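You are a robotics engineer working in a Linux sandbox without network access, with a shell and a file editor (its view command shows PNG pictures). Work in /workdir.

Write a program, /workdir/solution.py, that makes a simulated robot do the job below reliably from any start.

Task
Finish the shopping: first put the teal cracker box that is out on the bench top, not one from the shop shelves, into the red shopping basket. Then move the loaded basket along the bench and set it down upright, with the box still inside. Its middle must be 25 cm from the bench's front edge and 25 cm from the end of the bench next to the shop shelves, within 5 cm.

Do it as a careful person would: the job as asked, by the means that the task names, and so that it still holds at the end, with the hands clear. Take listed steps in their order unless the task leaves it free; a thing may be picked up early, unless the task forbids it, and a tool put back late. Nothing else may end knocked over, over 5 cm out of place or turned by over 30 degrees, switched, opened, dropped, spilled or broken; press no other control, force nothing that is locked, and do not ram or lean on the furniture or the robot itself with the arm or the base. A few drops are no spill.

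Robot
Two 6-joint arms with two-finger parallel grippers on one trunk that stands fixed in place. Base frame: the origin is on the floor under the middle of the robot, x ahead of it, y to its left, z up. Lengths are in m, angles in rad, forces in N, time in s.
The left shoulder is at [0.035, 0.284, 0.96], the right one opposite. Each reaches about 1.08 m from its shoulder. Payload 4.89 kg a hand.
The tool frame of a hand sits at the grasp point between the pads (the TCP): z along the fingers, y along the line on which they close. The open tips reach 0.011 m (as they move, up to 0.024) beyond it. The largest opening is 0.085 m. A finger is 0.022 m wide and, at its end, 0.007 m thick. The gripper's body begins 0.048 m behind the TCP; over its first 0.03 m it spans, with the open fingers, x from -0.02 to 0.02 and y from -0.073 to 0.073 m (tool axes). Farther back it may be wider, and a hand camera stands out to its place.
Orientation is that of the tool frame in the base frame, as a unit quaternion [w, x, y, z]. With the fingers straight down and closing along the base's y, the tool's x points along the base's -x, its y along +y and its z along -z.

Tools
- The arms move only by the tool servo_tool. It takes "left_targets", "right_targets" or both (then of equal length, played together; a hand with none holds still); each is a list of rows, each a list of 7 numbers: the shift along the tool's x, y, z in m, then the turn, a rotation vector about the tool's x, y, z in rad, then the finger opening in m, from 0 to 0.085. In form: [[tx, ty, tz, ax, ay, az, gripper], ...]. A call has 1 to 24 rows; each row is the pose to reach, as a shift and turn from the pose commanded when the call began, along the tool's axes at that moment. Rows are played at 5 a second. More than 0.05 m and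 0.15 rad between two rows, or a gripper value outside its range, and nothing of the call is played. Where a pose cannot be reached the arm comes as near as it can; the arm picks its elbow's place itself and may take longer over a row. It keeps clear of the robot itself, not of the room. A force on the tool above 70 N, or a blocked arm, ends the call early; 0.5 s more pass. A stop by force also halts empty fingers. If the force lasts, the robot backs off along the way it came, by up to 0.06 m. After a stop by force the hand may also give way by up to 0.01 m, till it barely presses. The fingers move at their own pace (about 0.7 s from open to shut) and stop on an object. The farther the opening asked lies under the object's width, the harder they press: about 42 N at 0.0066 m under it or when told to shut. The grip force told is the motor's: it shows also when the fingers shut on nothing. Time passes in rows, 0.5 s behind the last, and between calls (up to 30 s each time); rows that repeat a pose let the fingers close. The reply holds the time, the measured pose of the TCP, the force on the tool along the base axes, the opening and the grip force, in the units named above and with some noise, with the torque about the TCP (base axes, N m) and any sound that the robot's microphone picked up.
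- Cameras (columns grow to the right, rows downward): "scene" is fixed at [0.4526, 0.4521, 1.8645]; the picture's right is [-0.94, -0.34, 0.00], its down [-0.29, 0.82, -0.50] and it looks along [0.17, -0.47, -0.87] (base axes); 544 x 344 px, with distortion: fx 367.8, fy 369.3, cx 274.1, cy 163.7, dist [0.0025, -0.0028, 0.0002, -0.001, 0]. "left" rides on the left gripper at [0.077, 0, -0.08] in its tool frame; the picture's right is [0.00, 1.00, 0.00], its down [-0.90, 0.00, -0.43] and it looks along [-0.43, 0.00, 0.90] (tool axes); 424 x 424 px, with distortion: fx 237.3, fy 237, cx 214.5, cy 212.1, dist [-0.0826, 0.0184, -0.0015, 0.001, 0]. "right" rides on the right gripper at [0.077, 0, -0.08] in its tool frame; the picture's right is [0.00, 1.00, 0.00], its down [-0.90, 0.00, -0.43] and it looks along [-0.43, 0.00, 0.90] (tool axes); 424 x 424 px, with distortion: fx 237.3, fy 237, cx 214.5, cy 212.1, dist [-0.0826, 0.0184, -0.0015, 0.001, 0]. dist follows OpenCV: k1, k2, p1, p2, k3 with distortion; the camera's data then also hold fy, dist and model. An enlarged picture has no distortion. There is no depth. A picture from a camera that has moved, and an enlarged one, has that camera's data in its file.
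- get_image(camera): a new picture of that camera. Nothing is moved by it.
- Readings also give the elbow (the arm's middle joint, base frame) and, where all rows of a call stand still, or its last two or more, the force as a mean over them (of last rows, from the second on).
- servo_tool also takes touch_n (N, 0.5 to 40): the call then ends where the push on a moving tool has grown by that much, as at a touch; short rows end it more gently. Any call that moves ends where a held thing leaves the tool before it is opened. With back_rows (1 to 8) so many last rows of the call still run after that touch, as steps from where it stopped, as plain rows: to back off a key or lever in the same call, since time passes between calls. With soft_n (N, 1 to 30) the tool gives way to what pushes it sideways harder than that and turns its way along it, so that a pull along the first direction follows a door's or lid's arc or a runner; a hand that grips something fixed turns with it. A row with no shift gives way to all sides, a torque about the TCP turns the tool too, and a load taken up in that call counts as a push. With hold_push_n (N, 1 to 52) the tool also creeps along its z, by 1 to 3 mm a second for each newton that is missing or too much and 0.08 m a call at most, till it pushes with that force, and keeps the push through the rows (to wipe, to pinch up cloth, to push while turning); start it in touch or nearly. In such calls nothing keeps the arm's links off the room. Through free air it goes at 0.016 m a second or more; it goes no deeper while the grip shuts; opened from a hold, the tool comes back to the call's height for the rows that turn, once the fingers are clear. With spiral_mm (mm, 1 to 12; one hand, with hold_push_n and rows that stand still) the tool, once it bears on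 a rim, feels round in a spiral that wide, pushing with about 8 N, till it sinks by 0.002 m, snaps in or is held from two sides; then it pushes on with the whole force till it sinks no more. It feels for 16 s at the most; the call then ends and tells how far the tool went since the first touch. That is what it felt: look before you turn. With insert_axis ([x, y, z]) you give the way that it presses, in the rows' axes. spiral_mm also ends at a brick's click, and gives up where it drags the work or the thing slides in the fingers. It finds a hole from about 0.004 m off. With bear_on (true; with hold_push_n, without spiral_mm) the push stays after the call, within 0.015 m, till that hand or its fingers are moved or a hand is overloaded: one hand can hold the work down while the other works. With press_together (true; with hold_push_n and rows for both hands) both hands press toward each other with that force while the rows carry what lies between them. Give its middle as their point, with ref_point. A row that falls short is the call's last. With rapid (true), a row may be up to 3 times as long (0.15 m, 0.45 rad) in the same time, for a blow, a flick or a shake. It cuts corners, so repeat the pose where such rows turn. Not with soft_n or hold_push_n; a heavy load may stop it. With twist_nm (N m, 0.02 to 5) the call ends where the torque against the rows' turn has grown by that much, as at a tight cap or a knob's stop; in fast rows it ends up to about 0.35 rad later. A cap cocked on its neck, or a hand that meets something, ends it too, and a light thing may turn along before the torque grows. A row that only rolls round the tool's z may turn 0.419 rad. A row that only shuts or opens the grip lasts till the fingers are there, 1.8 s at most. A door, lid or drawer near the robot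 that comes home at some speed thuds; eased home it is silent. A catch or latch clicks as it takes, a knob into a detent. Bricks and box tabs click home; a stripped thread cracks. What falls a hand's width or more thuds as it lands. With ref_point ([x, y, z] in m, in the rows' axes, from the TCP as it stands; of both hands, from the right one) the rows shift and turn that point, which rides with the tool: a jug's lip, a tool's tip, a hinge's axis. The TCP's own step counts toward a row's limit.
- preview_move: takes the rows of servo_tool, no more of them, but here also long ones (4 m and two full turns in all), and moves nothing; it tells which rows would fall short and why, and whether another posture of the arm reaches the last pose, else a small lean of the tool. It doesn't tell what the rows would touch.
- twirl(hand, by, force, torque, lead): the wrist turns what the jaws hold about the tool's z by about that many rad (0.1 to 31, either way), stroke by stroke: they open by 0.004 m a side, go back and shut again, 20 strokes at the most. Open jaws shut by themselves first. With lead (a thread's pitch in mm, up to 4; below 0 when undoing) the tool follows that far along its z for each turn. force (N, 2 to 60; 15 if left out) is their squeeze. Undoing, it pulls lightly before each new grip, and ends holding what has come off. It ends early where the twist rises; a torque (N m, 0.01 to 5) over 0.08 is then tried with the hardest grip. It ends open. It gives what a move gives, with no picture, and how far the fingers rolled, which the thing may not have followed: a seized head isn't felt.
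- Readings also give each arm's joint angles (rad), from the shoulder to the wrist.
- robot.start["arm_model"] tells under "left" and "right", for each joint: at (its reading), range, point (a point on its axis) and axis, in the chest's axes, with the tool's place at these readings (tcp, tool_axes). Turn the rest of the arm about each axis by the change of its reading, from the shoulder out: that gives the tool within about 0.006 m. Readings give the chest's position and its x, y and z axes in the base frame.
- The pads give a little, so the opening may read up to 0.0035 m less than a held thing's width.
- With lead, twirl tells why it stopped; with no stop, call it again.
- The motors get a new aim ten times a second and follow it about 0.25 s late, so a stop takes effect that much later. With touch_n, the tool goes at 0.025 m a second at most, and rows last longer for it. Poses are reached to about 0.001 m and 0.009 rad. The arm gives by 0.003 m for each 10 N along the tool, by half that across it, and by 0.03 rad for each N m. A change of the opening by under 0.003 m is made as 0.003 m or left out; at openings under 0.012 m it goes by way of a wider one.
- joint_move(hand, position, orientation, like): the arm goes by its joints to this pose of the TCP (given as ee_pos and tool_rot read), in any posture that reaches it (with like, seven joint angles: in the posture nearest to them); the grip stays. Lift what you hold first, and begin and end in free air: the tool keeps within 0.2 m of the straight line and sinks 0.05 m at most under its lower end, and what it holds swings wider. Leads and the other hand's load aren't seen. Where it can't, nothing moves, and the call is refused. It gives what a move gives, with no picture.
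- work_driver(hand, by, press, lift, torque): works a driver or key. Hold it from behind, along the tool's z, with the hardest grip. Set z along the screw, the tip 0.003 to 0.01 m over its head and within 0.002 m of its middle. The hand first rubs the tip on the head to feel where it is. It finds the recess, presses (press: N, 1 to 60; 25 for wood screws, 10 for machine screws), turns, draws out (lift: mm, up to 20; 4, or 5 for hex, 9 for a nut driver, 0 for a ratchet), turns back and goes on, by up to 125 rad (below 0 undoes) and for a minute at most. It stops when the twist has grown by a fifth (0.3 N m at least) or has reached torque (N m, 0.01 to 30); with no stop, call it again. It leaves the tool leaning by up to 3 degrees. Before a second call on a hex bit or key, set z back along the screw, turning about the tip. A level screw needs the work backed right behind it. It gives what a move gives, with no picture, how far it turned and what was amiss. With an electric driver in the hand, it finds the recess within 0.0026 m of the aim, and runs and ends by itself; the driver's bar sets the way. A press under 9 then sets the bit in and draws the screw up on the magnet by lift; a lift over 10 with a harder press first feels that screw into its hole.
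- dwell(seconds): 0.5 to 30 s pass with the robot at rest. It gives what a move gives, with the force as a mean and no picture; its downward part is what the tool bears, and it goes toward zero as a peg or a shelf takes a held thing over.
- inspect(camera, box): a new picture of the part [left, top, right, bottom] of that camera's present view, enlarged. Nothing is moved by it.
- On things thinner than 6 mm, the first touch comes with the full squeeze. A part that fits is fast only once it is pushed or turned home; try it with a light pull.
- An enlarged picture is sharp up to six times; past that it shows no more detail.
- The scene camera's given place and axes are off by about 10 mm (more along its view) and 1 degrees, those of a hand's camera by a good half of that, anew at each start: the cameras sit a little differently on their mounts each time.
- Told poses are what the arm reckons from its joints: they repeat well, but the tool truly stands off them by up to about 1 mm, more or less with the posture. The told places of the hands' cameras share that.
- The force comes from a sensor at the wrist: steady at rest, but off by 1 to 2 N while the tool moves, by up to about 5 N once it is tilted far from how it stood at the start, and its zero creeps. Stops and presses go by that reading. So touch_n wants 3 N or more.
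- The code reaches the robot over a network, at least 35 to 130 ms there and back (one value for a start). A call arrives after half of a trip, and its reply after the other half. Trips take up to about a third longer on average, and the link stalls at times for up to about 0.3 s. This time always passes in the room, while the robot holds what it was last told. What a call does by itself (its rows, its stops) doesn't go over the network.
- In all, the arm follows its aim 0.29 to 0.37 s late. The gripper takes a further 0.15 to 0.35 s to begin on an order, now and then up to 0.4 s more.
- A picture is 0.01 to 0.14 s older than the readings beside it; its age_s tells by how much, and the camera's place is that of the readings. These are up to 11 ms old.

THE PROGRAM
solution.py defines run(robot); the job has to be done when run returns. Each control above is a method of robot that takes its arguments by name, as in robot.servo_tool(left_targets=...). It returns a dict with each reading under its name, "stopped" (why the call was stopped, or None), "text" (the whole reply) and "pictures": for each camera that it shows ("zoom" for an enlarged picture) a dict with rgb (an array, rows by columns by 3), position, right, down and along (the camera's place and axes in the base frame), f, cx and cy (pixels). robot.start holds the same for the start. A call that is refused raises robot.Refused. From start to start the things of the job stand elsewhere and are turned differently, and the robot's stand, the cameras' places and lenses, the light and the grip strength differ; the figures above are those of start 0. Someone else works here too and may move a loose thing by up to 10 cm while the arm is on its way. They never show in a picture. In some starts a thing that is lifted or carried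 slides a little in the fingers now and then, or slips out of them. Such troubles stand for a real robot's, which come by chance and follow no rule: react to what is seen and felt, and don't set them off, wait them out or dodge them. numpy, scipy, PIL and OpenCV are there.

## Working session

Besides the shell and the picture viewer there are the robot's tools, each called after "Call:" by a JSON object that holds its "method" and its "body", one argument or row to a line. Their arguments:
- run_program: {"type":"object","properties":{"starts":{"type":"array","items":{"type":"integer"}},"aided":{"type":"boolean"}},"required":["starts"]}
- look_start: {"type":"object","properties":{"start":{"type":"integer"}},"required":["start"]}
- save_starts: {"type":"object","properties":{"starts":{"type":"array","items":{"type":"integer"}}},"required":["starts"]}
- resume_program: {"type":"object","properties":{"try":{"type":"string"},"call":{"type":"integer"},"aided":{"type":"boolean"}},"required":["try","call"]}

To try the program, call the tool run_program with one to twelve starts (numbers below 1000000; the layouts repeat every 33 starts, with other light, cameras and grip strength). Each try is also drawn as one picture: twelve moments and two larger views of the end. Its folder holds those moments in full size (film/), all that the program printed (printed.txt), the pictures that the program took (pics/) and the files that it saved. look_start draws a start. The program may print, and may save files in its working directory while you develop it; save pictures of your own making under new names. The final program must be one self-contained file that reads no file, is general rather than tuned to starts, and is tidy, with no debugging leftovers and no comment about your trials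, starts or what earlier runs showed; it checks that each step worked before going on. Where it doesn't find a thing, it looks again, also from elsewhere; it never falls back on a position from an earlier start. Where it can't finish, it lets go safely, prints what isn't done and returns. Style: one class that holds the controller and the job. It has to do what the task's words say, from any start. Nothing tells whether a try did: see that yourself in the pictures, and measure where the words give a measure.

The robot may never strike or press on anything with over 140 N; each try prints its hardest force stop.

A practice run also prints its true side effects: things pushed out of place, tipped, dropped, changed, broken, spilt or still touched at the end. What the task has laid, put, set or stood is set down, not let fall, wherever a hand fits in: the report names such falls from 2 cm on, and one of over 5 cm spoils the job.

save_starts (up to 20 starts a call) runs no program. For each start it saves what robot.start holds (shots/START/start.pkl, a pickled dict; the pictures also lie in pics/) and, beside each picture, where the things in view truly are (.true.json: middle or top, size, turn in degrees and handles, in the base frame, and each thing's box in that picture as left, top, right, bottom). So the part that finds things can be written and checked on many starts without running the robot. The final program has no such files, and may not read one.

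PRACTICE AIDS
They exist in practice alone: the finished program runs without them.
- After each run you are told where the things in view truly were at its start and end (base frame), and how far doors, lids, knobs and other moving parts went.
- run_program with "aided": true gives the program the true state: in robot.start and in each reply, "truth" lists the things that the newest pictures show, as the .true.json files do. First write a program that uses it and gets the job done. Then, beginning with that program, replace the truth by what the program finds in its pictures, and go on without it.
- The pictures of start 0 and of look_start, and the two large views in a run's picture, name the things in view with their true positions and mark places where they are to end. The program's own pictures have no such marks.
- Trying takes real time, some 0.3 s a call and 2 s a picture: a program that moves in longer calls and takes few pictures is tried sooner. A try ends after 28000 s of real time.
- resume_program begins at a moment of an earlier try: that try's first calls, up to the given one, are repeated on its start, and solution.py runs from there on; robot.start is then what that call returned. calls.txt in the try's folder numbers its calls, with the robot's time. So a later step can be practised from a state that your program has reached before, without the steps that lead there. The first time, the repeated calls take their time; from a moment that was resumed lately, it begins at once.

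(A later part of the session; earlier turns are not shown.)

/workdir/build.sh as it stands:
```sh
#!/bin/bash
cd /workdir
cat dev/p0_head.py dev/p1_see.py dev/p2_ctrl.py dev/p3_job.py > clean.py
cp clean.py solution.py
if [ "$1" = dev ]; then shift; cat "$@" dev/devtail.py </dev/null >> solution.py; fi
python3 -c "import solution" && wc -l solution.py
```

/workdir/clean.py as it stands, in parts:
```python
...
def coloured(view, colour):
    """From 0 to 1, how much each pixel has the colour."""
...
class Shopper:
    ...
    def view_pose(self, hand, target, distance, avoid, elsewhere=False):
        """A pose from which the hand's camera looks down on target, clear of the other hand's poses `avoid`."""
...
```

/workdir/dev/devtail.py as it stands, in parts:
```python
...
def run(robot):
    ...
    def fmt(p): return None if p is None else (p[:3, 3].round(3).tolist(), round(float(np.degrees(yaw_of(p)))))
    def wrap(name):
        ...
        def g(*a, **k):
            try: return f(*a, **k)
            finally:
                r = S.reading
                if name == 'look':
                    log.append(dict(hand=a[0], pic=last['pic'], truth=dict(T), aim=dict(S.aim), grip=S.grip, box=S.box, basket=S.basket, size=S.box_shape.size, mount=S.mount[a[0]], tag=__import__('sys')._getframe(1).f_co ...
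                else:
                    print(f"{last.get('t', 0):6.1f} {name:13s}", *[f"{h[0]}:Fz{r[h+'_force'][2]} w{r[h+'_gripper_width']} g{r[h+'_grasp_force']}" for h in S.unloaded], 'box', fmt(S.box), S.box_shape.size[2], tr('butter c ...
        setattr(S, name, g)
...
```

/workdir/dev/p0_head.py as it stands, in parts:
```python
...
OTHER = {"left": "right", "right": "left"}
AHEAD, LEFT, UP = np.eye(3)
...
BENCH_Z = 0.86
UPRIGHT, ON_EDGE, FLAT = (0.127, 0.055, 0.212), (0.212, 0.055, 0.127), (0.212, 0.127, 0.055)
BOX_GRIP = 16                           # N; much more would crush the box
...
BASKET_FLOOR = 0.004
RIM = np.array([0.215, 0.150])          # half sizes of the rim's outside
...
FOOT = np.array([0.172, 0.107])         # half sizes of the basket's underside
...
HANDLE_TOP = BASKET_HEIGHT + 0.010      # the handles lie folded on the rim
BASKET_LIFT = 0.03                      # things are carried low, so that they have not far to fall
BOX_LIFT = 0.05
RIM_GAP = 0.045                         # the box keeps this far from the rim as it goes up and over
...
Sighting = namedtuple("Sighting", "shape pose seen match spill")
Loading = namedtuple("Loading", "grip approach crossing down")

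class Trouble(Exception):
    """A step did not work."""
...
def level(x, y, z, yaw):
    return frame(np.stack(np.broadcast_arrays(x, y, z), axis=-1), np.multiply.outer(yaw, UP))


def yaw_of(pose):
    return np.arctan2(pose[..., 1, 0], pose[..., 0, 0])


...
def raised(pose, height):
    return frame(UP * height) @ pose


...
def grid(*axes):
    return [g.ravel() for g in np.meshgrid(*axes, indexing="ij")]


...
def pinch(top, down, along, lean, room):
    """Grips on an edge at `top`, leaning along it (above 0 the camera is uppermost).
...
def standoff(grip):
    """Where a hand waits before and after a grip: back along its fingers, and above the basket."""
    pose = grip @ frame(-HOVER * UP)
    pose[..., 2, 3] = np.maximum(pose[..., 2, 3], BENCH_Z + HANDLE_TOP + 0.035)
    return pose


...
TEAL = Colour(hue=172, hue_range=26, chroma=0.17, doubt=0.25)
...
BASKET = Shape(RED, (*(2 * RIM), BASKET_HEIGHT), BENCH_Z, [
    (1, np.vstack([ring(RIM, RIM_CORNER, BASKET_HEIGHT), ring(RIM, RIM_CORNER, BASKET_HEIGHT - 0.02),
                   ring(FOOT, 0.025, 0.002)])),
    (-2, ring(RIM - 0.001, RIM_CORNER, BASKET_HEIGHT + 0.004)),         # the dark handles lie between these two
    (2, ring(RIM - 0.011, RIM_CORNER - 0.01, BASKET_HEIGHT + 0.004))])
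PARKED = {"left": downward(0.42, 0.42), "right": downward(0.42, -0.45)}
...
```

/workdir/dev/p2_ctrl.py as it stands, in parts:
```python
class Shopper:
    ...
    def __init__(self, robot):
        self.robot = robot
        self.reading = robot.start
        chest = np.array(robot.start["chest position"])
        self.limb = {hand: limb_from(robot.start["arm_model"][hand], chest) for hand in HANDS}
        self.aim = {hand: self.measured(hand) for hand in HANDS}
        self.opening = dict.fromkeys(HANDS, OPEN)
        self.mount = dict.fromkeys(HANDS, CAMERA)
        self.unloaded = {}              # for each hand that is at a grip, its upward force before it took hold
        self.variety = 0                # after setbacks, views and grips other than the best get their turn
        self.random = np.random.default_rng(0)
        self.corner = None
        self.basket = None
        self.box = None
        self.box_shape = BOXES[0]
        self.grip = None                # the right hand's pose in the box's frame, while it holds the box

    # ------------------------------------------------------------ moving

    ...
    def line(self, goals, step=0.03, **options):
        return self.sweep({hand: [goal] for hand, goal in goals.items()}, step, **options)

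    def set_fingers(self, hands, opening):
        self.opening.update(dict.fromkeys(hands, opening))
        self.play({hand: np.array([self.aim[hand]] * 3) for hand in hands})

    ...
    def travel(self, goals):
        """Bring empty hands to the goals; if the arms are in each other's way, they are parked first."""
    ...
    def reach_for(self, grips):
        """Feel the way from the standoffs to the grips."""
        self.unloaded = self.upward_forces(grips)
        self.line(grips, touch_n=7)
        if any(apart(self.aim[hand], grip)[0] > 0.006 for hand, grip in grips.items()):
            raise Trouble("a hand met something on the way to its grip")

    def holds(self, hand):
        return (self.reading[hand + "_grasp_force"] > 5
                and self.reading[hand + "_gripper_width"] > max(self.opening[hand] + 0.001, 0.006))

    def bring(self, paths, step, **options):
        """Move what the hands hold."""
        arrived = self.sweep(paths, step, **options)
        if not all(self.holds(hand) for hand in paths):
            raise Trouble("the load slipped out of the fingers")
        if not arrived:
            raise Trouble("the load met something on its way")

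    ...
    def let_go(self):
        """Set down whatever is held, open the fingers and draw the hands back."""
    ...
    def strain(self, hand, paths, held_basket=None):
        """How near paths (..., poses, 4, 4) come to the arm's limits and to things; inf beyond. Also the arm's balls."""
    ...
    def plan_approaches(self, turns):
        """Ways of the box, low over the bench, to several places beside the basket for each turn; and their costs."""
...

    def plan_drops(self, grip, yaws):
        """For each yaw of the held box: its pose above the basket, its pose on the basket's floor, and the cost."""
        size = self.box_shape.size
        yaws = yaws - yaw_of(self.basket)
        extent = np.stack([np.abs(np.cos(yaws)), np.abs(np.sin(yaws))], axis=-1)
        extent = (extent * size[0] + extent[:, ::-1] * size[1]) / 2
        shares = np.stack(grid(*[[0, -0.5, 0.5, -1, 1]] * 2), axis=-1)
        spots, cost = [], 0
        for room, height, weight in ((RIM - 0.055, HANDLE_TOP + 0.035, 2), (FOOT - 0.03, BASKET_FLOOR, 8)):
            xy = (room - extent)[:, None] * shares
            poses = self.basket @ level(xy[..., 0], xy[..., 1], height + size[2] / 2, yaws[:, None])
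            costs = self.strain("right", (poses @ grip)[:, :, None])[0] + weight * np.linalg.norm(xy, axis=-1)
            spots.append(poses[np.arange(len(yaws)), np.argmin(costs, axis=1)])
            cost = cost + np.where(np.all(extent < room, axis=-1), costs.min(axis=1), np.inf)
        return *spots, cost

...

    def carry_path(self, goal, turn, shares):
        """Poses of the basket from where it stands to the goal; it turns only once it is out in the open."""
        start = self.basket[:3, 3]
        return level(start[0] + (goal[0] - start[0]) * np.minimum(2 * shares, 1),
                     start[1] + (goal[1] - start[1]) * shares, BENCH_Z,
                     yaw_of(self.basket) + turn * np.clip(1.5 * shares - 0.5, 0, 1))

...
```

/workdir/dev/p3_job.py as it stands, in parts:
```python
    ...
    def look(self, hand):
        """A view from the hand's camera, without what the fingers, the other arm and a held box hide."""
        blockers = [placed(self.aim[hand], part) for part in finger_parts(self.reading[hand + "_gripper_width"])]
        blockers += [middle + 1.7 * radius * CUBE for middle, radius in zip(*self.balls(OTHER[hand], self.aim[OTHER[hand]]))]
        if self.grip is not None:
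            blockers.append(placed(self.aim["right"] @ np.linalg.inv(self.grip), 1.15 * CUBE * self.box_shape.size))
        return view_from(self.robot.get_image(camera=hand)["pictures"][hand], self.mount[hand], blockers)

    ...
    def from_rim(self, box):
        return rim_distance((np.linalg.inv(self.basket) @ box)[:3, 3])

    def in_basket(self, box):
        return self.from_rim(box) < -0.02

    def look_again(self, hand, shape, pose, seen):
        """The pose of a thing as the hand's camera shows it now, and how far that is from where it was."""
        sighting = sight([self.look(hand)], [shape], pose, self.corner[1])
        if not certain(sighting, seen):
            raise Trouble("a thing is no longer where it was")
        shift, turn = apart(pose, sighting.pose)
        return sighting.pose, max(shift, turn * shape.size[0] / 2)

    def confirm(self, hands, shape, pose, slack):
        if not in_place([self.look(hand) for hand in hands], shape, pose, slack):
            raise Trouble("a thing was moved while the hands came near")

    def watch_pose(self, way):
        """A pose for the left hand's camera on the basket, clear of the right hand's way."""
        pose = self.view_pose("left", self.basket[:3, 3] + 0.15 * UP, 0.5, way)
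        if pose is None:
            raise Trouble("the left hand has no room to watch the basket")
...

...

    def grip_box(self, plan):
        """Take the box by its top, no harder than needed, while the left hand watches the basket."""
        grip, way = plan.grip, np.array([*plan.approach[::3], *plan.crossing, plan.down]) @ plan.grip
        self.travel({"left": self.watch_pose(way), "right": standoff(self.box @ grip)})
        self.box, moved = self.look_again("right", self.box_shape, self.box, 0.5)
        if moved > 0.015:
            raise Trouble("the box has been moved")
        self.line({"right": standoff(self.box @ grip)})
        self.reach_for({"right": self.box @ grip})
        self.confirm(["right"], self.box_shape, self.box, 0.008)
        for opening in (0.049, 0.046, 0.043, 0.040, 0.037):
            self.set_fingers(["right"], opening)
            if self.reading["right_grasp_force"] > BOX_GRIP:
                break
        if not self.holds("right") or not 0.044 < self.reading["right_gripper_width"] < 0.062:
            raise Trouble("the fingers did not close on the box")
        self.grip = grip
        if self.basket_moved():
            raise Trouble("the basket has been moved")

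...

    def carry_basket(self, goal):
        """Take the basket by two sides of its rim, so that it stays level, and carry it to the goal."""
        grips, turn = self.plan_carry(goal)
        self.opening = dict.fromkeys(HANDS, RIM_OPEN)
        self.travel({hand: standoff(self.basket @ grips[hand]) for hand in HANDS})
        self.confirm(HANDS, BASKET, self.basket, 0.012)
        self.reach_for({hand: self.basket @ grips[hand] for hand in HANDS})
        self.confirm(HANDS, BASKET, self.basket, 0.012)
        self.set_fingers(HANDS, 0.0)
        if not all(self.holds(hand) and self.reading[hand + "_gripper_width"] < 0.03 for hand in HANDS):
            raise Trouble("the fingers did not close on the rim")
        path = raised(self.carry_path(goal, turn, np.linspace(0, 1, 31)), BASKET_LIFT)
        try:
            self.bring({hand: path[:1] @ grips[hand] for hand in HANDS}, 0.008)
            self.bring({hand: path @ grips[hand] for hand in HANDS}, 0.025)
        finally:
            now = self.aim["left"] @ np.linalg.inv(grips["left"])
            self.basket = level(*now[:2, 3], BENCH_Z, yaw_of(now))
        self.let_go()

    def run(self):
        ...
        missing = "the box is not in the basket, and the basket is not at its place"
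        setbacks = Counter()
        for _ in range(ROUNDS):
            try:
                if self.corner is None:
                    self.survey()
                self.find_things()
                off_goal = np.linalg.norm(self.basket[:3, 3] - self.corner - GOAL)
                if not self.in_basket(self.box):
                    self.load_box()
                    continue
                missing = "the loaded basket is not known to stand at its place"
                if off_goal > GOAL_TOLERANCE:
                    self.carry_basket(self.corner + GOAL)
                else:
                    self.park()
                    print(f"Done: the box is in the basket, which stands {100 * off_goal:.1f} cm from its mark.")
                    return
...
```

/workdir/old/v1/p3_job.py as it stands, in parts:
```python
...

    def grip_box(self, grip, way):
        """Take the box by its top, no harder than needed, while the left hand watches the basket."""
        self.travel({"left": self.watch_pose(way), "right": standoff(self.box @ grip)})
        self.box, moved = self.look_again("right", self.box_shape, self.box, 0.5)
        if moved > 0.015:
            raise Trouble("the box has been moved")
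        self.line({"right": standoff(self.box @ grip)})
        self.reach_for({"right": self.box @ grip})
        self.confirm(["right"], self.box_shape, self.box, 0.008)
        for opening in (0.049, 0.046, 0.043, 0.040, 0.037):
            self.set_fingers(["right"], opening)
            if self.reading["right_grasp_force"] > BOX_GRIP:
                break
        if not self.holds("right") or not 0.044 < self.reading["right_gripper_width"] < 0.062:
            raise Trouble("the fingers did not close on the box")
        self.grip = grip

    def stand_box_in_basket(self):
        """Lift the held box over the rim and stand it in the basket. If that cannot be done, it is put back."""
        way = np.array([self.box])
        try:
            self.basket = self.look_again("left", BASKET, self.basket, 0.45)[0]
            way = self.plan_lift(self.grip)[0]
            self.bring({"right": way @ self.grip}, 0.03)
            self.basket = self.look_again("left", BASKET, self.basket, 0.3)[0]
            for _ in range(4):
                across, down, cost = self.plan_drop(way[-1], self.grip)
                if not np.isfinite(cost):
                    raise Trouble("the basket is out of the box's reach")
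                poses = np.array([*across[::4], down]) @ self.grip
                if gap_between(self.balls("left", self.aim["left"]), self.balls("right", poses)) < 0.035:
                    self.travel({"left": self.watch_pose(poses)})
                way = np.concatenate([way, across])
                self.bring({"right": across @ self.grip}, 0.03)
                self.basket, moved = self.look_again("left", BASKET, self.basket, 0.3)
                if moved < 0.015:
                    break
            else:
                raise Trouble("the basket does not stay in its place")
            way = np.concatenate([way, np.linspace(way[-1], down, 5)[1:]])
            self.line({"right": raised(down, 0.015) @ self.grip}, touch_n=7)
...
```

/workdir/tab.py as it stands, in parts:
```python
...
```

```bash
cd /workdir; python3 - <<'E'
import re
p=open('dev/p3_job.py').read()
a=p.index('    def grip_box(self, plan):'); b=p.index('    def carry_basket(self, goal):')
new='''    def grip_box(self, grip, way):
        """Take the box by its top, no harder than needed, while the left hand watches the basket."""
        self.travel({"left": self.watch_pose(way @ grip), "right": standoff(self.box @ grip)})
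        self.box, moved = self.look_again("right", self.box_shape, self.box, 0.5)
        if moved > 0.015:
            raise Trouble("the box has been moved")
        self.line({"right": standoff(self.box @ grip)})
        self.reach_for({"right": self.box @ grip})
        self.confirm(["right"], self.box_shape, self.box, 0.008)
        self.close_on_box("right")
        self.grip = grip
        self.check_basket()

    def close_on_box(self, hand):
        for opening in (0.049, 0.046, 0.043, 0.040, 0.037):
            self.set_fingers([hand], opening)
            if self.reading[hand + "_grasp_force"] > BOX_GRIP:
                break
        if not self.holds(hand) or not 0.044 < self.reading[hand + "_gripper_width"] < 0.062:
            raise Trouble("the fingers did not close on the box")

    def check_basket(self):
        self.basket, moved = self.look_again("left", BASKET, self.basket, 0.3)
        if moved > 0.015:
            raise Trouble("the basket has been moved")

    def bring_box(self, way, step):
        """Move the held box through its poses, and keep track of where it is or fell."""
        try:
            self.bring({"right": way @ self.grip}, step)
        finally:
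            self.box = self.aim["right"] @ np.linalg.inv(self.grip)
            self.fallen = not self.holds("right")

    def put_box_in_basket(self, plan):
        """Carry the box to the basket, lift it over the rim and stand it inside, or else back on the bench."""
        self.grip_box(plan.grip, np.array([*plan.approach[::3], *plan.crossing]))
        before = coloured(self.look("right"), TEAL)
        self.bring_box(plan.approach, 0.03)
        self.check_basket()
        now = coloured(self.look("right"), TEAL)
        self.overlap = np.minimum(before, now).sum() / (np.maximum(before, now).sum() + 1)
        if self.overlap < 0.6:
            raise Trouble("the box has slid in the fingers")
        try:
            self.bring_box(plan.crossing, 0.047)
        except Trouble:
            if not self.fallen:
                above = raised(self.box, plan.crossing[0, 2, 3] - self.box[2, 3])
                self.bring_box(np.array([above, plan.crossing[0], plan.approach[-1]]), 0.03)
            raise
        self.let_go()

    def restand_box(self):
        """Take up a box that has fallen into the basket, and stand it there properly."""
        grip, way = self.plan_restanding()
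        self.grip_box(grip, way)
        self.bring_box(way, 0.02)
        self.let_go()

    def load_box(self):
        """Put the box into the basket; where the basket stands in the hand's way, it is set aside a little first."""
        if self.box_shape.size == FLAT:
            raise Trouble("the box lies flat and is too wide for the fingers")
        if self.in_basket(self.box):
            return self.restand_box()
        plan = self.plan_loading()
        if plan is not None:
            self.put_box_in_basket(plan)
        elif self.from_rim(self.box) < 0.12:
            self.carry_basket(self.basket[:3, 3] + 0.06 * LEFT)
        else:
            raise Trouble("the hand cannot get at the box")

'''
p=p[:a]+new+p[b:]
p=p.replace('''        if self.grip is not None:
            blockers.append''','''        if self.grip is not None and hand == "left":
            blockers.append''')
p=p.replace("if not self.in_basket(self.box):\n                    self.load_box()","if self.fallen or not self.in_basket(self.box):\n                    self.load_box()")
open('dev/p3_job.py','w').write(p)

p=open('dev/p2_ctrl.py').read()
p=p.replace('''while it holds the box
''','''while it holds the box
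        self.fallen = False             # the box has slipped, and has not been set down since
''')
p=p.replace('''        return (self.reading[hand + "_grasp_force"] > 5
                and self.reading[hand + "_gripper_width"] > max(self.opening[hand] + 0.001, 0.006))''','''        """Whether something keeps the fingers from closing as far as they were told."""
        return self.reading[hand + "_gripper_width"] > max(self.opening[hand] + 0.001, 0.006)''')
a=p.index('    def plan_drops(self'); b=p.index('    def carry_path(self')
new='''    def box_grips(self):
        """Grips across the box's top, leaning as the reach asks, each with its cost."""
        for lean, side in product(np.radians([0, 15, 25, 35, 45, -15]), (1, -1)):
            grip = pinch(UP * self.box_shape.size[2] / 2, -UP, side * AHEAD, lean, 0.028)
            yield grip, self.strain("right", np.linspace(standoff(self.box @ grip), self.box @ grip, 5))[0] + 1.2 * lean**2

    def spots_in_basket(self, grip, yaws, room, height):
        """For each yaw, poses of the held box within `room` of the basket's middle; and their costs."""
        size = self.box_shape.size
        yaws = yaws - yaw_of(self.basket)
        extent = np.stack([np.abs(np.cos(yaws)), np.abs(np.sin(yaws))], axis=-1)
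        play = room - (extent * size[0] + extent[:, ::-1] * size[1]) / 2
        xy = play[:, None] * np.stack(grid(*[[0, -0.5, 0.5, -1, 1]] * 2), axis=-1)
        poses = self.basket @ level(xy[..., 0], xy[..., 1], height + size[2] / 2, yaws[:, None])
        costs = self.strain("right", (poses @ grip)[:, :, None])[0] + 4 * np.linalg.norm(xy, axis=-1)
        return poses, np.where(play.min(axis=-1, keepdims=True) > 0, costs, np.inf)

    def plan_loading(self):
        """A grip on the box, and the box's way to the basket and into it; or None."""
        turns = np.radians(np.arange(-150, 151, 15))
        approaches, approach_costs = self.plan_approaches(turns)
        tops = raised(approaches[:, :, -1], HANDLE_TOP + RIM_GAP - BOX_LIFT)
        best = (np.inf, None)
        for grip, cost in self.box_grips():
            if cost >= best[0]:
                continue
            ends = []
            for room, height in ((RIM - 0.055, HANDLE_TOP + RIM_GAP - 0.005), (FOOT - 0.03, BASKET_FLOOR)):
                poses, costs = self.spots_in_basket(grip, yaw_of(self.box) + turns, room, height)
                ends.append(poses[np.arange(len(turns)), np.argmin(costs, axis=1)])
                cost = cost + costs.min(axis=1, keepdims=True)
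            crossings = np.linspace(tops, ends[0][:, None], 3, axis=2)
            ways = np.concatenate([np.broadcast_to(self.box, tops.shape)[:, :, None], approaches, crossings], axis=2)
            costs = (cost + approach_costs + self.strain("right", ways @ grip)[0]
                     + np.linalg.norm((ends[0][:, None] - tops)[..., :3, 3], axis=-1))
            turn, place = np.unravel_index(np.argmin(costs), costs.shape)
            if costs[turn, place] < best[0]:
                crossing = np.array([*crossings[turn, place], raised(ends[1][turn], LOW_LIFT)])
                best = (costs[turn, place], Loading(grip, approaches[turn, place], crossing))
        return best[1]

    def plan_restanding(self):
        """A grip on the box in the basket, and its way to another spot on the basket's floor."""
        turns = np.radians([0, 15, -15, 30, -30, 45, -45])
        start = raised(self.box, BASKET_FLOOR + LOW_LIFT)
        best = (np.inf, None, None)
        for grip, cost in self.box_grips():
            poses, costs = self.spots_in_basket(grip, yaw_of(self.box) + turns, FOOT - 0.015, BASKET_FLOOR)
            costs = costs + cost + 0.3 * np.abs(turns[:, None])
            costs[np.linalg.norm((poses - self.box)[..., :2, 3], axis=-1) < RESTAND] = np.inf
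            if costs.min() < best[0]:
                end = poses[np.unravel_index(np.argmin(costs), costs.shape)]
                best = (costs.min(), grip, np.array([start, raised(end, LOW_LIFT)]))
        if best[1] is None:
            raise Trouble("the hand cannot get at the box")
        return best[1:]

'''
p=p[:a]+new+p[b:]
p=p.replace('BASKET_LIFT','LOW_LIFT')
open('dev/p2_ctrl.py','w').write(p)
p=open('dev/p3_job.py').read().replace('BASKET_LIFT','LOW_LIFT'); open('dev/p3_job.py','w').write(p)
p=open('dev/p0_head.py').read()
p=p.replace('BASKET_LIFT = 0.03                      #','RESTAND = 0.0\nLOW_LIFT = 0.035                        #').replace('"grip approach crossing down"','"grip approach crossing"')
open('dev/p0_head.py','w').write(p)
p=open('dev/devtail.py').read()
p=p.replace("'box', fmt(S.box)","'ov %.2f' % getattr(S,'overlap',0), 'box', fmt(S.box)")
open('dev/devtail.py','w').write(p)
E
cat > hooks/drop.py <<'E'


def HOOK(S, T):
    # practice test of the recovery: the fingers open once during the crossing, at a row that depends on the start
    state = dict(done=False); real = S.robot
    seed = int(np.asarray(real.start['pictures']['scene']['rgb'], np.int64).sum())
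    share = DROP_SHARES[seed % len(DROP_SHARES)]
    class Wrap:
        start = real.start; Refused = real.Refused
        def __getattr__(self, name): return getattr(real, name)
        def servo_tool(self, **k):
            rows = k.get('right_targets')
            names = [f.name for f in __import__('traceback').extract_stack()]
            if not state['done'] and 'bring_box' in names and len(rows) > 12 and S.box[2, 3] > 1.0 and getattr(S, 'overlap', 0):
                state['done'] = True; n = int(round(share * len(rows)))
                print('test drop at row', n, 'of', len(rows))
                k = {key: [list(r) for r in v[:n + 2]] for key, v in k.items()}
                for r in k['right_targets'][n - 1:]: r[6] = 0.06
                r = real.servo_tool(**k)
                S.opening['right'] = 0.06
                return {**r, 'stopped': 'test drop'}
            return real.servo_tool(**k)
    S.robot = Wrap()
E
echo "DROP_SHARES = [0.68]" > hooks/shares.py; ./build.sh dev hooks/shares.py hooks/drop.py; cat tplan.py
```

```text
1098 solution.py
import sys,time,pickle
exec(open('clean.py').read())
from tab import truth
class Rb: pass
TOPS={15:[.861,-.325],17:[.861,-.325],23:[.861,-.275],24:[.911,-.375]}
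def setup(s,rng=None):
    r=Rb(); r.start=pickle.load(open(f'shots/{s}/start.pkl','rb')); S=Shopper(r); T=truth(s)
    b=T.get('bench top',{'top':TOPS.get(s)})['top']
    S.corner=np.array([b[0]-.401,b[1]+.975,.86])
    k=T['shopping basket'];S.basket=level(*k['centre'][:2],.86,np.radians(k['yaw']))
    k=T['butter cracker box'];S.box=level(*k['centre'],np.radians(k['yaw']))
    return S
def one(s):
    S=setup(s);t=time.time()
    P=S.plan_loading(); t1=time.time()-t
    if P is None: return f"{s} none"
    rel=lambda Q:(np.linalg.inv(S.basket)@Q)[:2,3].round(2)
    way=np.array([S.box,*P.approach,*P.crossing,P.down]); sp=joints_for(S.limb['right'],way@P.grip)[1]
    S.watch_pose(way[1:]@P.grip)
    d=(P.approach[-1]-S.basket)[:2,3]
    gaps=S.furniture_gaps(placed(P.approach,GIRTH*S.box_shape.size)).min()
    return (f"{s:2d} lean {np.degrees(np.arccos(-P.grip[2,2])):.0f} turn {np.degrees(np.unwrap(yaw_of(way))[-1]-yaw_of(way[0])):4.0f} low {np.linalg.norm(np.diff(P.approach[:,:2,3],axis=0),axis=1).sum():.2f} "
      f"bear {np.degrees(np.arctan2(d[1],d[0])):.0f} edge {P.approach[-1,0,3]-S.corner[0]:.2f} yaw {np.degrees(yaw_of(P.down))%180:3.0f} cross {np.linalg.norm((P.crossing[-1]-P.crossing[0])[:2,3]):.2f} over {rel(P.crossing[-1])} down {rel(P.down)} spare {sp.min():.3f} gap {gaps:.3f} t {t1:.1f}")
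if __name__=='__main__':
    from multiprocessing import Pool
    for o in Pool(2).map(one,range(33)): print(o)
```

```bash
cd /workdir; sed -i 's/\*P.crossing,P.down\]/*P.crossing]/; s/yaw_of(P.down)/yaw_of(P.crossing[-1])-yaw_of(S.basket)/; s/over {rel(P.crossing\[-1\])} down {rel(P.down)}/over {rel(P.crossing[-2])} down {rel(P.crossing[-1])}/' tplan.py; python3 tplan.py | cut -c1-170
```

```text
 0 lean 45 turn   30 low 0.11 bear -105 edge 0.21 yaw 153 cross 0.34 over [-0.05  0.04] down [-0.  0.] spare 0.060 gap 0.052 t 1.4
 1 lean 25 turn  -90 low 0.22 bear -75 edge 0.23 yaw 136 cross 0.32 over [ 0.   -0.03] down [0. 0.] spare 0.064 gap 0.052 t 1.6
 2 lean 35 turn  -30 low 0.09 bear -75 edge 0.23 yaw 135 cross 0.32 over [ 0. -0.] down [ 0. -0.] spare 0.065 gap 0.052 t 1.6
 3 lean 35 turn  -15 low 0.17 bear -90 edge 0.23 yaw  70 cross 0.26 over [0.06 0.  ] down [0. 0.] spare 0.063 gap 0.052 t 1.7
 4 lean 35 turn    0 low 0.03 bear -105 edge 0.20 yaw 137 cross 0.34 over [ 0.05 -0.03] down [0. 0.] spare 0.051 gap 0.052 t 1.5
 5 lean 45 turn   45 low 0.22 bear -105 edge 0.26 yaw 143 cross 0.32 over [ 0.09 -0.03] down [0. 0.] spare 0.049 gap 0.052 t 1.7
 6 lean 25 turn  -30 low 0.13 bear -75 edge 0.23 yaw  57 cross 0.26 over [0. 0.] down [0. 0.] spare 0.066 gap 0.052 t 1.3
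 7 lean 35 turn   15 low 0.18 bear -105 edge 0.20 yaw 147 cross 0.33 over [-0.05  0.04] down [-0.  0.] spare 0.059 gap 0.052 t 1.6
 8 lean 35 turn  -30 low 0.15 bear -105 edge 0.21 yaw  57 cross 0.27 over [0.1  0.03] down [ 0. -0.] spare 0.048 gap 0.052 t 1.0
 9 lean 45 turn   60 low 0.17 bear -90 edge 0.21 yaw 175 cross 0.33 over [ 0.09 -0.06] down [0. 0.] spare 0.071 gap 0.052 t 1.3
10 lean 35 turn  -45 low 0.18 bear -75 edge 0.24 yaw 144 cross 0.33 over [0. 0.] down [0. 0.] spare 0.065 gap 0.052 t 1.6
11 lean 25 turn  -60 low 0.09 bear -105 edge 0.17 yaw  38 cross 0.29 over [-0.05  0.  ] down [0. 0.] spare 0.073 gap 0.037 t 1.5
12 lean 15 turn    0 low 0.18 bear -75 edge 0.24 yaw 141 cross 0.32 over [-0.   -0.03] down [-0.  0.] spare 0.064 gap 0.029 t 1.3
13 lean 35 turn  -90 low 0.34 bear -90 edge 0.20 yaw  80 cross 0.26 over [-0.12 -0.03] down [0. 0.] spare 0.057 gap 0.052 t 0.8
14 lean 35 turn   15 low 0.33 bear -90 edge 0.27 yaw  60 cross 0.26 over [0.1  0.03] down [0. 0.] spare 0.061 gap 0.052 t 1.6
15 lean 35 turn  -60 low 0.11 bear -105 edge 0.18 yaw  65 cross 0.27 over [0.11 0.  ] down [0. 0.] spare 0.066 gap 0.052 t 1.7
16 lean 15 turn   15 low 0.22 bear -105 edge 0.23 yaw 174 cross 0.23 over [0.09 0.06] down [0. 0.] spare 0.060 gap 0.038 t 0.5
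17 lean 35 turn   15 low 0.09 bear -75 edge 0.24 yaw  69 cross 0.27 over [0. 0.] down [0. 0.] spare 0.068 gap 0.052 t 1.1
18 lean 45 turn  -15 low 0.31 bear -75 edge 0.26 yaw 150 cross 0.33 over [-0.05  0.02] down [0. 0.] spare 0.057 gap 0.052 t 1.5
19 lean 25 turn   30 low 0.05 bear -105 edge 0.19 yaw  28 cross 0.28 over [0.09 0.  ] down [0. 0.] spare 0.078 gap 0.052 t 1.3
20 lean 35 turn  -30 low 0.31 bear -90 edge 0.24 yaw  44 cross 0.26 over [0.05 0.02] down [-0.  0.] spare 0.061 gap 0.029 t 1.6
21 lean 15 turn   90 low 0.30 bear -90 edge 0.17 yaw  94 cross 0.29 over [ 0. -0.] down [0.   0.01] spare 0.056 gap -0.001 t 1.6
22 lean 45 turn  -30 low 0.10 bear -90 edge 0.23 yaw 172 cross 0.33 over [-0.09  0.03] down [0. 0.] spare 0.064 gap 0.052 t 1.7
23 lean 15 turn   15 low 0.03 bear -105 edge 0.20 yaw   3 cross 0.25 over [0.1  0.06] down [ 0. -0.] spare 0.033 gap 0.052 t 0.5
24 lean 35 turn    0 low 0.14 bear -75 edge 0.25 yaw  53 cross 0.27 over [ 0. -0.] down [ 0. -0.] spare 0.071 gap 0.052 t 1.3
25 lean 35 turn  -45 low 0.42 bear -105 edge 0.21 yaw 160 cross 0.32 over [ 0.09 -0.02] down [-0.  0.] spare 0.060 gap 0.013 t 0.9
26 lean 35 turn -105 low 0.21 bear -75 edge 0.27 yaw  45 cross 0.25 over [-0.  0.] down [-0.  0.] spare 0.072 gap 0.052 t 1.3
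27 lean 15 turn   45 low 0.17 bear -90 edge 0.23 yaw 131 cross 0.32 over [-0.1   0.03] down [ 0. -0.] spare 0.059 gap 0.052 t 1.2
28 lean 35 turn  -30 low 0.06 bear -105 edge 0.20 yaw 152 cross 0.32 over [-0.09  0.04] down [-0.  0.] spare 0.049 gap 0.052 t 1.3
29 lean 15 turn   -0 low 0.02 bear -75 edge 0.21 yaw 121 cross 0.32 over [0. 0.] down [0. 0.] spare 0.076 gap 0.052 t 1.0
30 lean 15 turn   15 low 0.12 bear -75 edge 0.22 yaw  75 cross 0.31 over [0. 0.] down [ 0.   -0.01] spare 0.062 gap 0.050 t 0.9
31 lean 35 turn   15 low 0.21 bear -75 edge 0.25 yaw  55 cross 0.28 over [0. 0.] down [0. 0.] spare 0.072 gap 0.052 t 1.5
32 lean 25 turn  -90 low 0.09 bear -90 edge 0.19 yaw 152 cross 0.32 over [-0.05  0.04] down [0. 0.] spare 0.059 gap 0.052 t 1.4
```

Call:
{"method": "run_program", "body": {
  "starts": [2,6,19,29],
  "aided": true
}}

```text
start 2: the program ran to its end; ended at 111 s after 58 calls; force stops 0; side effects: butter was dropped, not set down; butter cracker box was let fall 31 cm into its place; picture: runs/024_start2/film.png
truly, at the start (base frame, m): butter cracker box middle [0.652, -0.268, 0.966], turned -97.0 degrees; shopping basket middle [0.655, 0.07, 0.975], turned 98.0 degrees; bench top top [0.911, -0.275, 0.86], turned -90.0 degrees; shopping basket right handle middle [0.633, 0.23, 1.094], turned to 90.0 degrees (shut 90.0, open -12.0); shopping basket left handle middle [0.675, -0.091, 1.094], turned to 90.0 degrees (shut 90.0, open -12.0)
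truly, at the end (base frame, m): butter cracker box middle [0.72, 0.131, 0.927], turned 18.0 degrees; shopping basket middle [0.658, 0.074, 0.975], turned 98.0 degrees; bench top top [0.911, -0.275, 0.86], turned -90.0 degrees; shopping basket right handle middle [0.635, 0.234, 1.094], turned to 90.0 degrees (shut 90.0, open -12.0); flap middle [0.641, -0.555, 1.04], turned to -0.0 degrees (shut 0.0, open 170.0)
truly, parts that move: shopping basket right handle turns from 90 (shut) to -12 (open) degrees: 90 at the start, 90 to 90 on the way, 90 at the end; shopping basket left handle turns from 90 (shut) to -12 (open) degrees: 90 at the start, 90 to 90 on the way, 90 at the end; flap turns from 0 (shut) to 170 (open) degrees: -0 at the start, -0 to -0 on the way, -0 at the end; ink pad lid turns from 0 (shut) to 180 (open) degrees: -0 at the start, -0 to -0 on the way, -0 at the end; cash drawer slides from 0 (shut) to 270 (open) mm: 0 at the start, 0 to 0 on the way, 0 at the end; void key slides from 0 (shut) to 3 (open) mm: -0 at the start, -0 to -0 on the way, -0 at the end; clear key slides from 0 (shut) to 3 (open) mm: -0 at the start, -0 to -0 on the way, -0 at the end; no sale key slides from 0 (shut) to 3 (open) mm: -0 at the start, -0 to -0 on the way, -0 at the end
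test drop at row 16 of 24
Setback: the load slipped out of the fingers.
Setback: the hand cannot get at the box.
Setback: the hand cannot get at the box.
Setback: the hand cannot get at the box.
Setback: the hand cannot get at the box.
Not done: the box is not in the basket, and the basket is not at its place.

start 6: the program ran to its end; ended at 174 s after 93 calls; force stops 0; side effects: butter was dropped, not set down; butter cracker box was let fall 23 cm into its place; picture: runs/024_start6/film.png
truly, at the start (base frame, m): butter cracker box middle [0.567, -0.287, 0.966], turned 91.0 degrees; shopping basket middle [0.627, -0.017, 0.975], turned 4.0 degrees; bench top top [0.861, -0.325, 0.86], turned -90.0 degrees; shopping basket left handle middle [0.466, -0.028, 1.094], turned to 90.0 degrees (shut 90.0, open -12.0)
truly, at the end (base frame, m): butter cracker box middle [0.699, 0.421, 0.97], turned 72.0 degrees; shopping basket middle [0.708, 0.421, 0.975], turned 18.0 degrees; bench top top [0.861, -0.325, 0.86], turned -90.0 degrees; shopping basket left handle middle [0.554, 0.373, 1.094], turned to 90.0 degrees (shut 90.0, open -12.0); flap middle [0.591, -0.605, 1.04], turned to -0.0 degrees (shut 0.0, open 170.0)
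truly, parts that move: shopping basket left handle turns from 90 (shut) to -12 (open) degrees: 90 at the start, 90 to 90 on the way, 90 at the end; flap turns from 0 (shut) to 170 (open) degrees: -0 at the start, -0 to -0 on the way, -0 at the end; shopping basket right handle turns from 90 (shut) to -12 (open) degrees: 90 at the start, 90 to 90 on the way, 90 at the end; cash drawer slides from 0 (shut) to 270 (open) mm: 0 at the start, 0 to 0 on the way, 0 at the end; ink pad lid turns from 0 (shut) to 180 (open) degrees: -0 at the start, -0 to -0 on the way, -0 at the end; void key slides from 0 (shut) to 3 (open) mm: -0 at the start, -0 to -0 on the way, -0 at the end; clear key slides from 0 (shut) to 3 (open) mm: -0 at the start, -0 to -0 on the way, -0 at the end; no sale key slides from 0 (shut) to 3 (open) mm: -0 at the start, -0 to -0 on the way, -0 at the end
test drop at row 16 of 24
Setback: the load slipped out of the fingers.
Done: the box is in the basket, which stands 1.1 cm from its mark.

start 19: the program ran to its end; ended at 201 s after 94 calls; force stops 0; side effects: butter was dropped, not set down; butter cracker box was let fall 26 cm into its place; picture: runs/024_start19/film.png
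truly, at the start (base frame, m): butter cracker box middle [0.663, -0.406, 0.966], turned -167.0 degrees; shopping basket middle [0.775, -0.112, 0.975], turned -165.0 degrees; bench top top [0.911, -0.375, 0.86], turned -90.0 degrees; shopping basket right handle middle [0.619, -0.154, 1.094], turned to 90.0 degrees (shut 90.0, open -12.0)
truly, at the end (base frame, m): butter cracker box middle [0.772, -0.023, 0.97], turned -171.0 degrees; shopping basket middle [0.776, -0.097, 0.975], turned -164.0 degrees; bench top top [0.911, -0.375, 0.86], turned -90.0 degrees; flap middle [0.641, -0.655, 1.04], turned to -0.0 degrees (shut 0.0, open 170.0); shopping basket right handle middle [0.621, -0.142, 1.095], turned to 90.0 degrees (shut 90.0, open -12.0)
truly, parts that move: shopping basket right handle turns from 90 (shut) to -12 (open) degrees: 90 at the start, 90 to 90 on the way, 90 at the end; flap turns from 0 (shut) to 170 (open) degrees: -0 at the start, -0 to -0 on the way, -0 at the end; shopping basket left handle turns from 90 (shut) to -12 (open) degrees: 90 at the start, 90 to 90 on the way, 90 at the end; ink pad lid turns from 0 (shut) to 180 (open) degrees: -0 at the start, -0 to -0 on the way, -0 at the end; void key slides from 0 (shut) to 3 (open) mm: -0 at the start, -0 to -0 on the way, -0 at the end; clear key slides from 0 (shut) to 3 (open) mm: -0 at the start, -0 to -0 on the way, -0 at the end; no sale key slides from 0 (shut) to 3 (open) mm: -0 at the start, -0 to -0 on the way, -0 at the end; cash drawer slides from 0 (shut) to 270 (open) mm: 0 at the start, 0 to 0 on the way, 0 at the end
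test drop at row 16 of 24
Setback: the load slipped out of the fingers.
Setback: a hand met something on the way to its grip.
Setback: a hand met something on the way to its grip.
Setback: a hand met something on the way to its grip.
Setback: a hand met something on the way to its grip.
Not done: the box is not in the basket, and the basket is not at its place.

start 29: the program ran to its end; ended at 173 s after 88 calls; force stops 0; side effects: butter was dropped, not set down; butter cracker box was let fall 26 cm into its place; picture: runs/024_start29/film.png
truly, at the start (base frame, m): butter cracker box middle [0.656, -0.435, 0.966], turned 30.0 degrees; shopping basket middle [0.592, -0.116, 0.975], turned 89.0 degrees; bench top top [0.861, -0.375, 0.86], turned -90.0 degrees; shopping basket right handle middle [0.593, 0.046, 1.094], turned to 90.0 degrees (shut 90.0, open -12.0); shopping basket left handle middle [0.588, -0.278, 1.094], turned to 90.0 degrees (shut 90.0, open -12.0)
truly, at the end (base frame, m): butter cracker box middle [0.709, 0.353, 0.97], turned 33.0 degrees; shopping basket middle [0.713, 0.354, 0.975], turned 89.0 degrees; bench top top [0.861, -0.375, 0.86], turned -90.0 degrees; shopping basket right handle middle [0.715, 0.516, 1.094], turned to 90.0 degrees (shut 90.0, open -12.0); flap middle [0.591, -0.655, 1.04], turned to -0.0 degrees (shut 0.0, open 170.0); shopping basket left handle middle [0.71, 0.193, 1.094], turned to 90.0 degrees (shut 90.0, open -12.0)
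truly, parts that move: shopping basket right handle turns from 90 (shut) to -12 (open) degrees: 90 at the start, 90 to 90 on the way, 90 at the end; shopping basket left handle turns from 90 (shut) to -12 (open) degrees: 90 at the start, 90 to 90 on the way, 90 at the end; flap turns from 0 (shut) to 170 (open) degrees: -0 at the start, -0 to -0 on the way, -0 at the end; ink pad lid turns from 0 (shut) to 180 (open) degrees: -0 at the start, -0 to -0 on the way, -0 at the end; cash key slides from 0 (shut) to 3 (open) mm: -0 at the start, -0 to -0 on the way, -0 at the end; total key slides from 0 (shut) to 3 (open) mm: -0 at the start, -0 to -0 on the way, -0 at the end; no sale key slides from 0 (shut) to 3 (open) mm: -0 at the start, -0 to -0 on the way, -0 at the end; clear key slides from 0 (shut) to 3 (open) mm: -0 at the start, -0 to -0 on the way, -0 at the end
test drop at row 16 of 24
Setback: the load slipped out of the fingers.
Done: the box is in the basket, which stands 0.5 cm from its mark.
```

```bash
cd /workdir; for r in $(ls runs | cut -c1-3 | uniq); do n=$(ls -d runs/${r}_* | wc -l); s=$(grep -l -i -E "slip|left the tool" runs/${r}_*/printed.txt runs/${r}_*/say.txt 2>/dev/null | sed -e 's/.*start//; s/\/.*//' | sort -u | tr '\n' ' '); echo "$r n=$n [$(ls -d runs/${r}_* | sed 's/.*start//' | tr '\n' ' ')] slips: $s"; done; grep -E "bring|grip_box" runs/024_start{2,6,19,29}/say.txt | grep -v " l:" | sed -e 's/[][(),]//g' | cut -c10-175
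```

```text
002 n=1 [1 ] slips: 
004 n=1 [0 ] slips: 
005 n=1 [0 ] slips: 
006 n=1 [0 ] slips: 
007 n=1 [0 ] slips: 
008 n=12 [1 10 11 12 2 3 4 5 6 7 8 9 ] slips: 10 5 6 9 
009 n=12 [10 13 14 15 16 17 18 19 20 5 6 9 ] slips: 10 19 20 6 
010 n=12 [10 14 17 19 20 21 22 23 24 5 6 9 ] slips: 10 6 9 
011 n=3 [0 25 6 ] slips: 
012 n=12 [10 26 27 28 29 30 31 32 33 34 35 9 ] slips: 
013 n=12 [29 31 36 37 38 40 41 46 49 52 55 56 ] slips: 37 
014 n=1 [46 ] slips: 
015 n=1 [55 ] slips: 
016 n=1 [55 ] slips: 
017 n=8 [0 1 11 12 2 3 4 7 ] slips: 
018 n=3 [1 2 7 ] slips: 2 
019 n=12 [1039 1042 1043 1044 1045 1047 1048 1050 1051 1053 1054 1057 ] slips: 1039 1042 1043 1048 1051 
020 n=1 [1051 ] slips: 
021 n=1 [1051 ] slips: 1051 
022 n=1 [1051 ] slips: 1051 
023 n=8 [1039 1042 1043 1044 1048 1051 1056 37 ] slips: 1039 1043 1044 37 
024 n=4 [19 2 29 6 ] slips: 19 2 29 6 
start2/say.txt:  61.6 grip_box      r:Fz2.8 w0.0507 g19.5 ov 0.00 box 0.653 -0.268 0.966 83 0.212 0.652 -0.268 0.966 -97.0 0 bas 0.658 0.072 0.86 98 0.655 0.07 0.975 
start2/say.txt:  65.3 bring         r:Fz-3.6 w0.0507 g18.4 ov 0.00 box 0.653 -0.268 0.966 83 0.212 0.738 -0.237 1.015 -127.0 0 bas 0.658 0.072 0.86 98 0.655 0.07 0.97
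start2/say.txt:  70.2 bring         r:Fz1.1 w0.0605 g0.2 ov 0.92 box 0.737 -0.237 1.016 53 0.212 0.719 0.131 0.928 -171.0 90 bas 0.658 0.072 0.86 98 0.658 0.074 0.975
start6/say.txt:  53.2 grip_box      r:Fz0.8 w0.0504 g20.9 ov 0.00 box 0.566 -0.287 0.966 -89 0.212 0.566 -0.287 0.966 91.0 0 bas 0.623 -0.023 0.86 4 0.627 -0.017 0.97
start6/say.txt:  57.0 bring         r:Fz-4.0 w0.0504 g21.1 ov 0.00 box 0.566 -0.287 0.966 -89 0.212 0.69 -0.273 1.002 61.0 1 bas 0.623 -0.023 0.86 4 0.627 -0.017 0.97
start6/say.txt:  62.0 bring         r:Fz0.0 w0.0601 g0.0 ov 0.72 box 0.689 -0.274 1.016 -119 0.212 0.622 0.035 0.97 59.0 0 bas 0.623 -0.023 0.86 4 0.628 -0.004 0.975 
start6/say.txt:  91.1 grip_box      r:Fz2.0 w0.0541 g18.6 ov 0.72 box 0.624 0.038 0.966 58 0.212 0.622 0.035 0.97 58.0 0 bas 0.626 -0.004 0.86 4 0.628 -0.004 0.975 4.
start6/say.txt:  94.2 bring         r:Fz1.8 w0.0525 g11.6 ov 0.72 box 0.624 0.038 0.966 58 0.212 0.623 -0.003 0.971 58.0 2 bas 0.626 -0.004 0.86 4 0.628 -0.004 0.975 
start19/say.txt:  66.7 grip_box      r:Fz2.2 w0.0508 g20.5 ov 0.00 box 0.664 -0.406 0.966 14 0.212 0.663 -0.405 0.966 -167.0 0 bas 0.774 -0.109 0.86 15 0.775 -0.112 0
start19/say.txt:  70.4 bring         r:Fz-4.6 w0.0504 g19.9 ov 0.00 box 0.664 -0.406 0.966 14 0.212 0.774 -0.362 1.008 -137.0 2 bas 0.774 -0.109 0.86 15 0.775 -0.112 
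start19/say.txt:  75.3 bring         r:Fz-0.4 w0.0603 g0.1 ov 0.75 box 0.773 -0.362 1.016 43 0.212 0.772 -0.023 0.97 -171.0 0 bas 0.774 -0.109 0.86 15 0.776 -0.097 0.
start19/say.txt: 103.8 grip_box      r:Fz0.4 w0.0853 g0.0 ov 0.75 box 0.776 -0.024 0.966 8 0.212 0.772 -0.023 0.97 -171.0 0 bas 0.776 -0.095 0.86 16 0.776 -0.097 0.97
start19/say.txt: 131.3 grip_box      r:Fz-0.2 w0.0853 g0.0 ov 0.75 box 0.775 -0.024 0.966 8 0.212 0.772 -0.023 0.97 -171.0 0 bas 0.775 -0.095 0.86 16 0.776 -0.097 0.9
start19/say.txt: 159.3 grip_box      r:Fz0.0 w0.0853 g0.0 ov 0.75 box 0.775 -0.024 0.966 8 0.212 0.772 -0.023 0.97 -171.0 0 bas 0.777 -0.093 0.86 16 0.776 -0.097 0.97
start19/say.txt: 188.2 grip_box      r:Fz0.3 w0.0853 g0.2 ov 0.75 box 0.775 -0.023 0.966 -172 0.212 0.772 -0.023 0.97 -171.0 0 bas 0.776 -0.095 0.86 16 0.776 -0.097 0
start29/say.txt:  55.9 grip_box      r:Fz0.4 w0.0508 g19.3 ov 0.00 box 0.656 -0.436 0.966 30 0.212 0.656 -0.435 0.966 30.0 0 bas 0.588 -0.118 0.86 89 0.592 -0.116 0.9
start29/say.txt:  58.1 bring         r:Fz-4.5 w0.0508 g18.8 ov 0.00 box 0.656 -0.436 0.966 30 0.212 0.676 -0.426 1.015 31.0 0 bas 0.588 -0.118 0.86 89 0.592 -0.116 0.
start29/say.txt:  62.9 bring         r:Fz0.6 w0.0604 g0.1 ov 0.98 box 0.676 -0.427 1.016 30 0.212 0.598 -0.116 0.972 34.0 6 bas 0.588 -0.118 0.86 89 0.592 -0.116 0.97
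start29/say.txt:  90.7 grip_box      r:Fz3.5 w0.0512 g22.3 ov 0.98 box 0.592 -0.107 0.966 -146 0.212 0.592 -0.106 0.97 34.0 0 bas 0.589 -0.118 0.86 88 0.592 -0.116 0.
start29/say.txt:  92.6 bring         r:Fz-4.2 w0.0512 g22.0 ov 0.98 box 0.592 -0.107 0.966 -146 0.212 0.587 -0.118 1.008 33.0 0 bas 0.589 -0.118 0.86 88 0.592 -0.116 
```

```bash
cd /workdir; cat > hooks/shares.py <<'E'


DROP_SHARES = [0.33, 0.38, 0.42, 0.46, 0.54, 0.6, 0.67, 0.72]
E
cat > hooks/early.py <<'E'


_HOOK = HOOK
def HOOK(S, T):
    _HOOK(S, T)
    plain = S.find_things
    def find_things():
        if not S.fallen: return plain()
        try: plain()
        except Trouble as t: print(t)
        b = T['butter cracker box']; print('fallen', b, S.box[:3, 3].round(3), S.box_shape.size)
        S.travel(PARKED)
        for hand in ('right', 'left'):
            for k in range(2):
                pose = S.view_pose(hand, np.array([*b['centre'][:2], BENCH_Z + 0.15]), 0.36, S.aim[OTHER[hand]], elsewhere=k > 0)
                if pose is not None:
                    S.travel({hand: pose}); S.look(hand)
            S.travel(PARKED)
        raise SystemExit
    S.find_things = find_things
    run0 = S.run
    def run1():
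        try: run0()
        except SystemExit: pass
    S.run = run1
E
./build.sh dev hooks/shares.py hooks/drop.py hooks/early.py
```

```text
1125 solution.py
```

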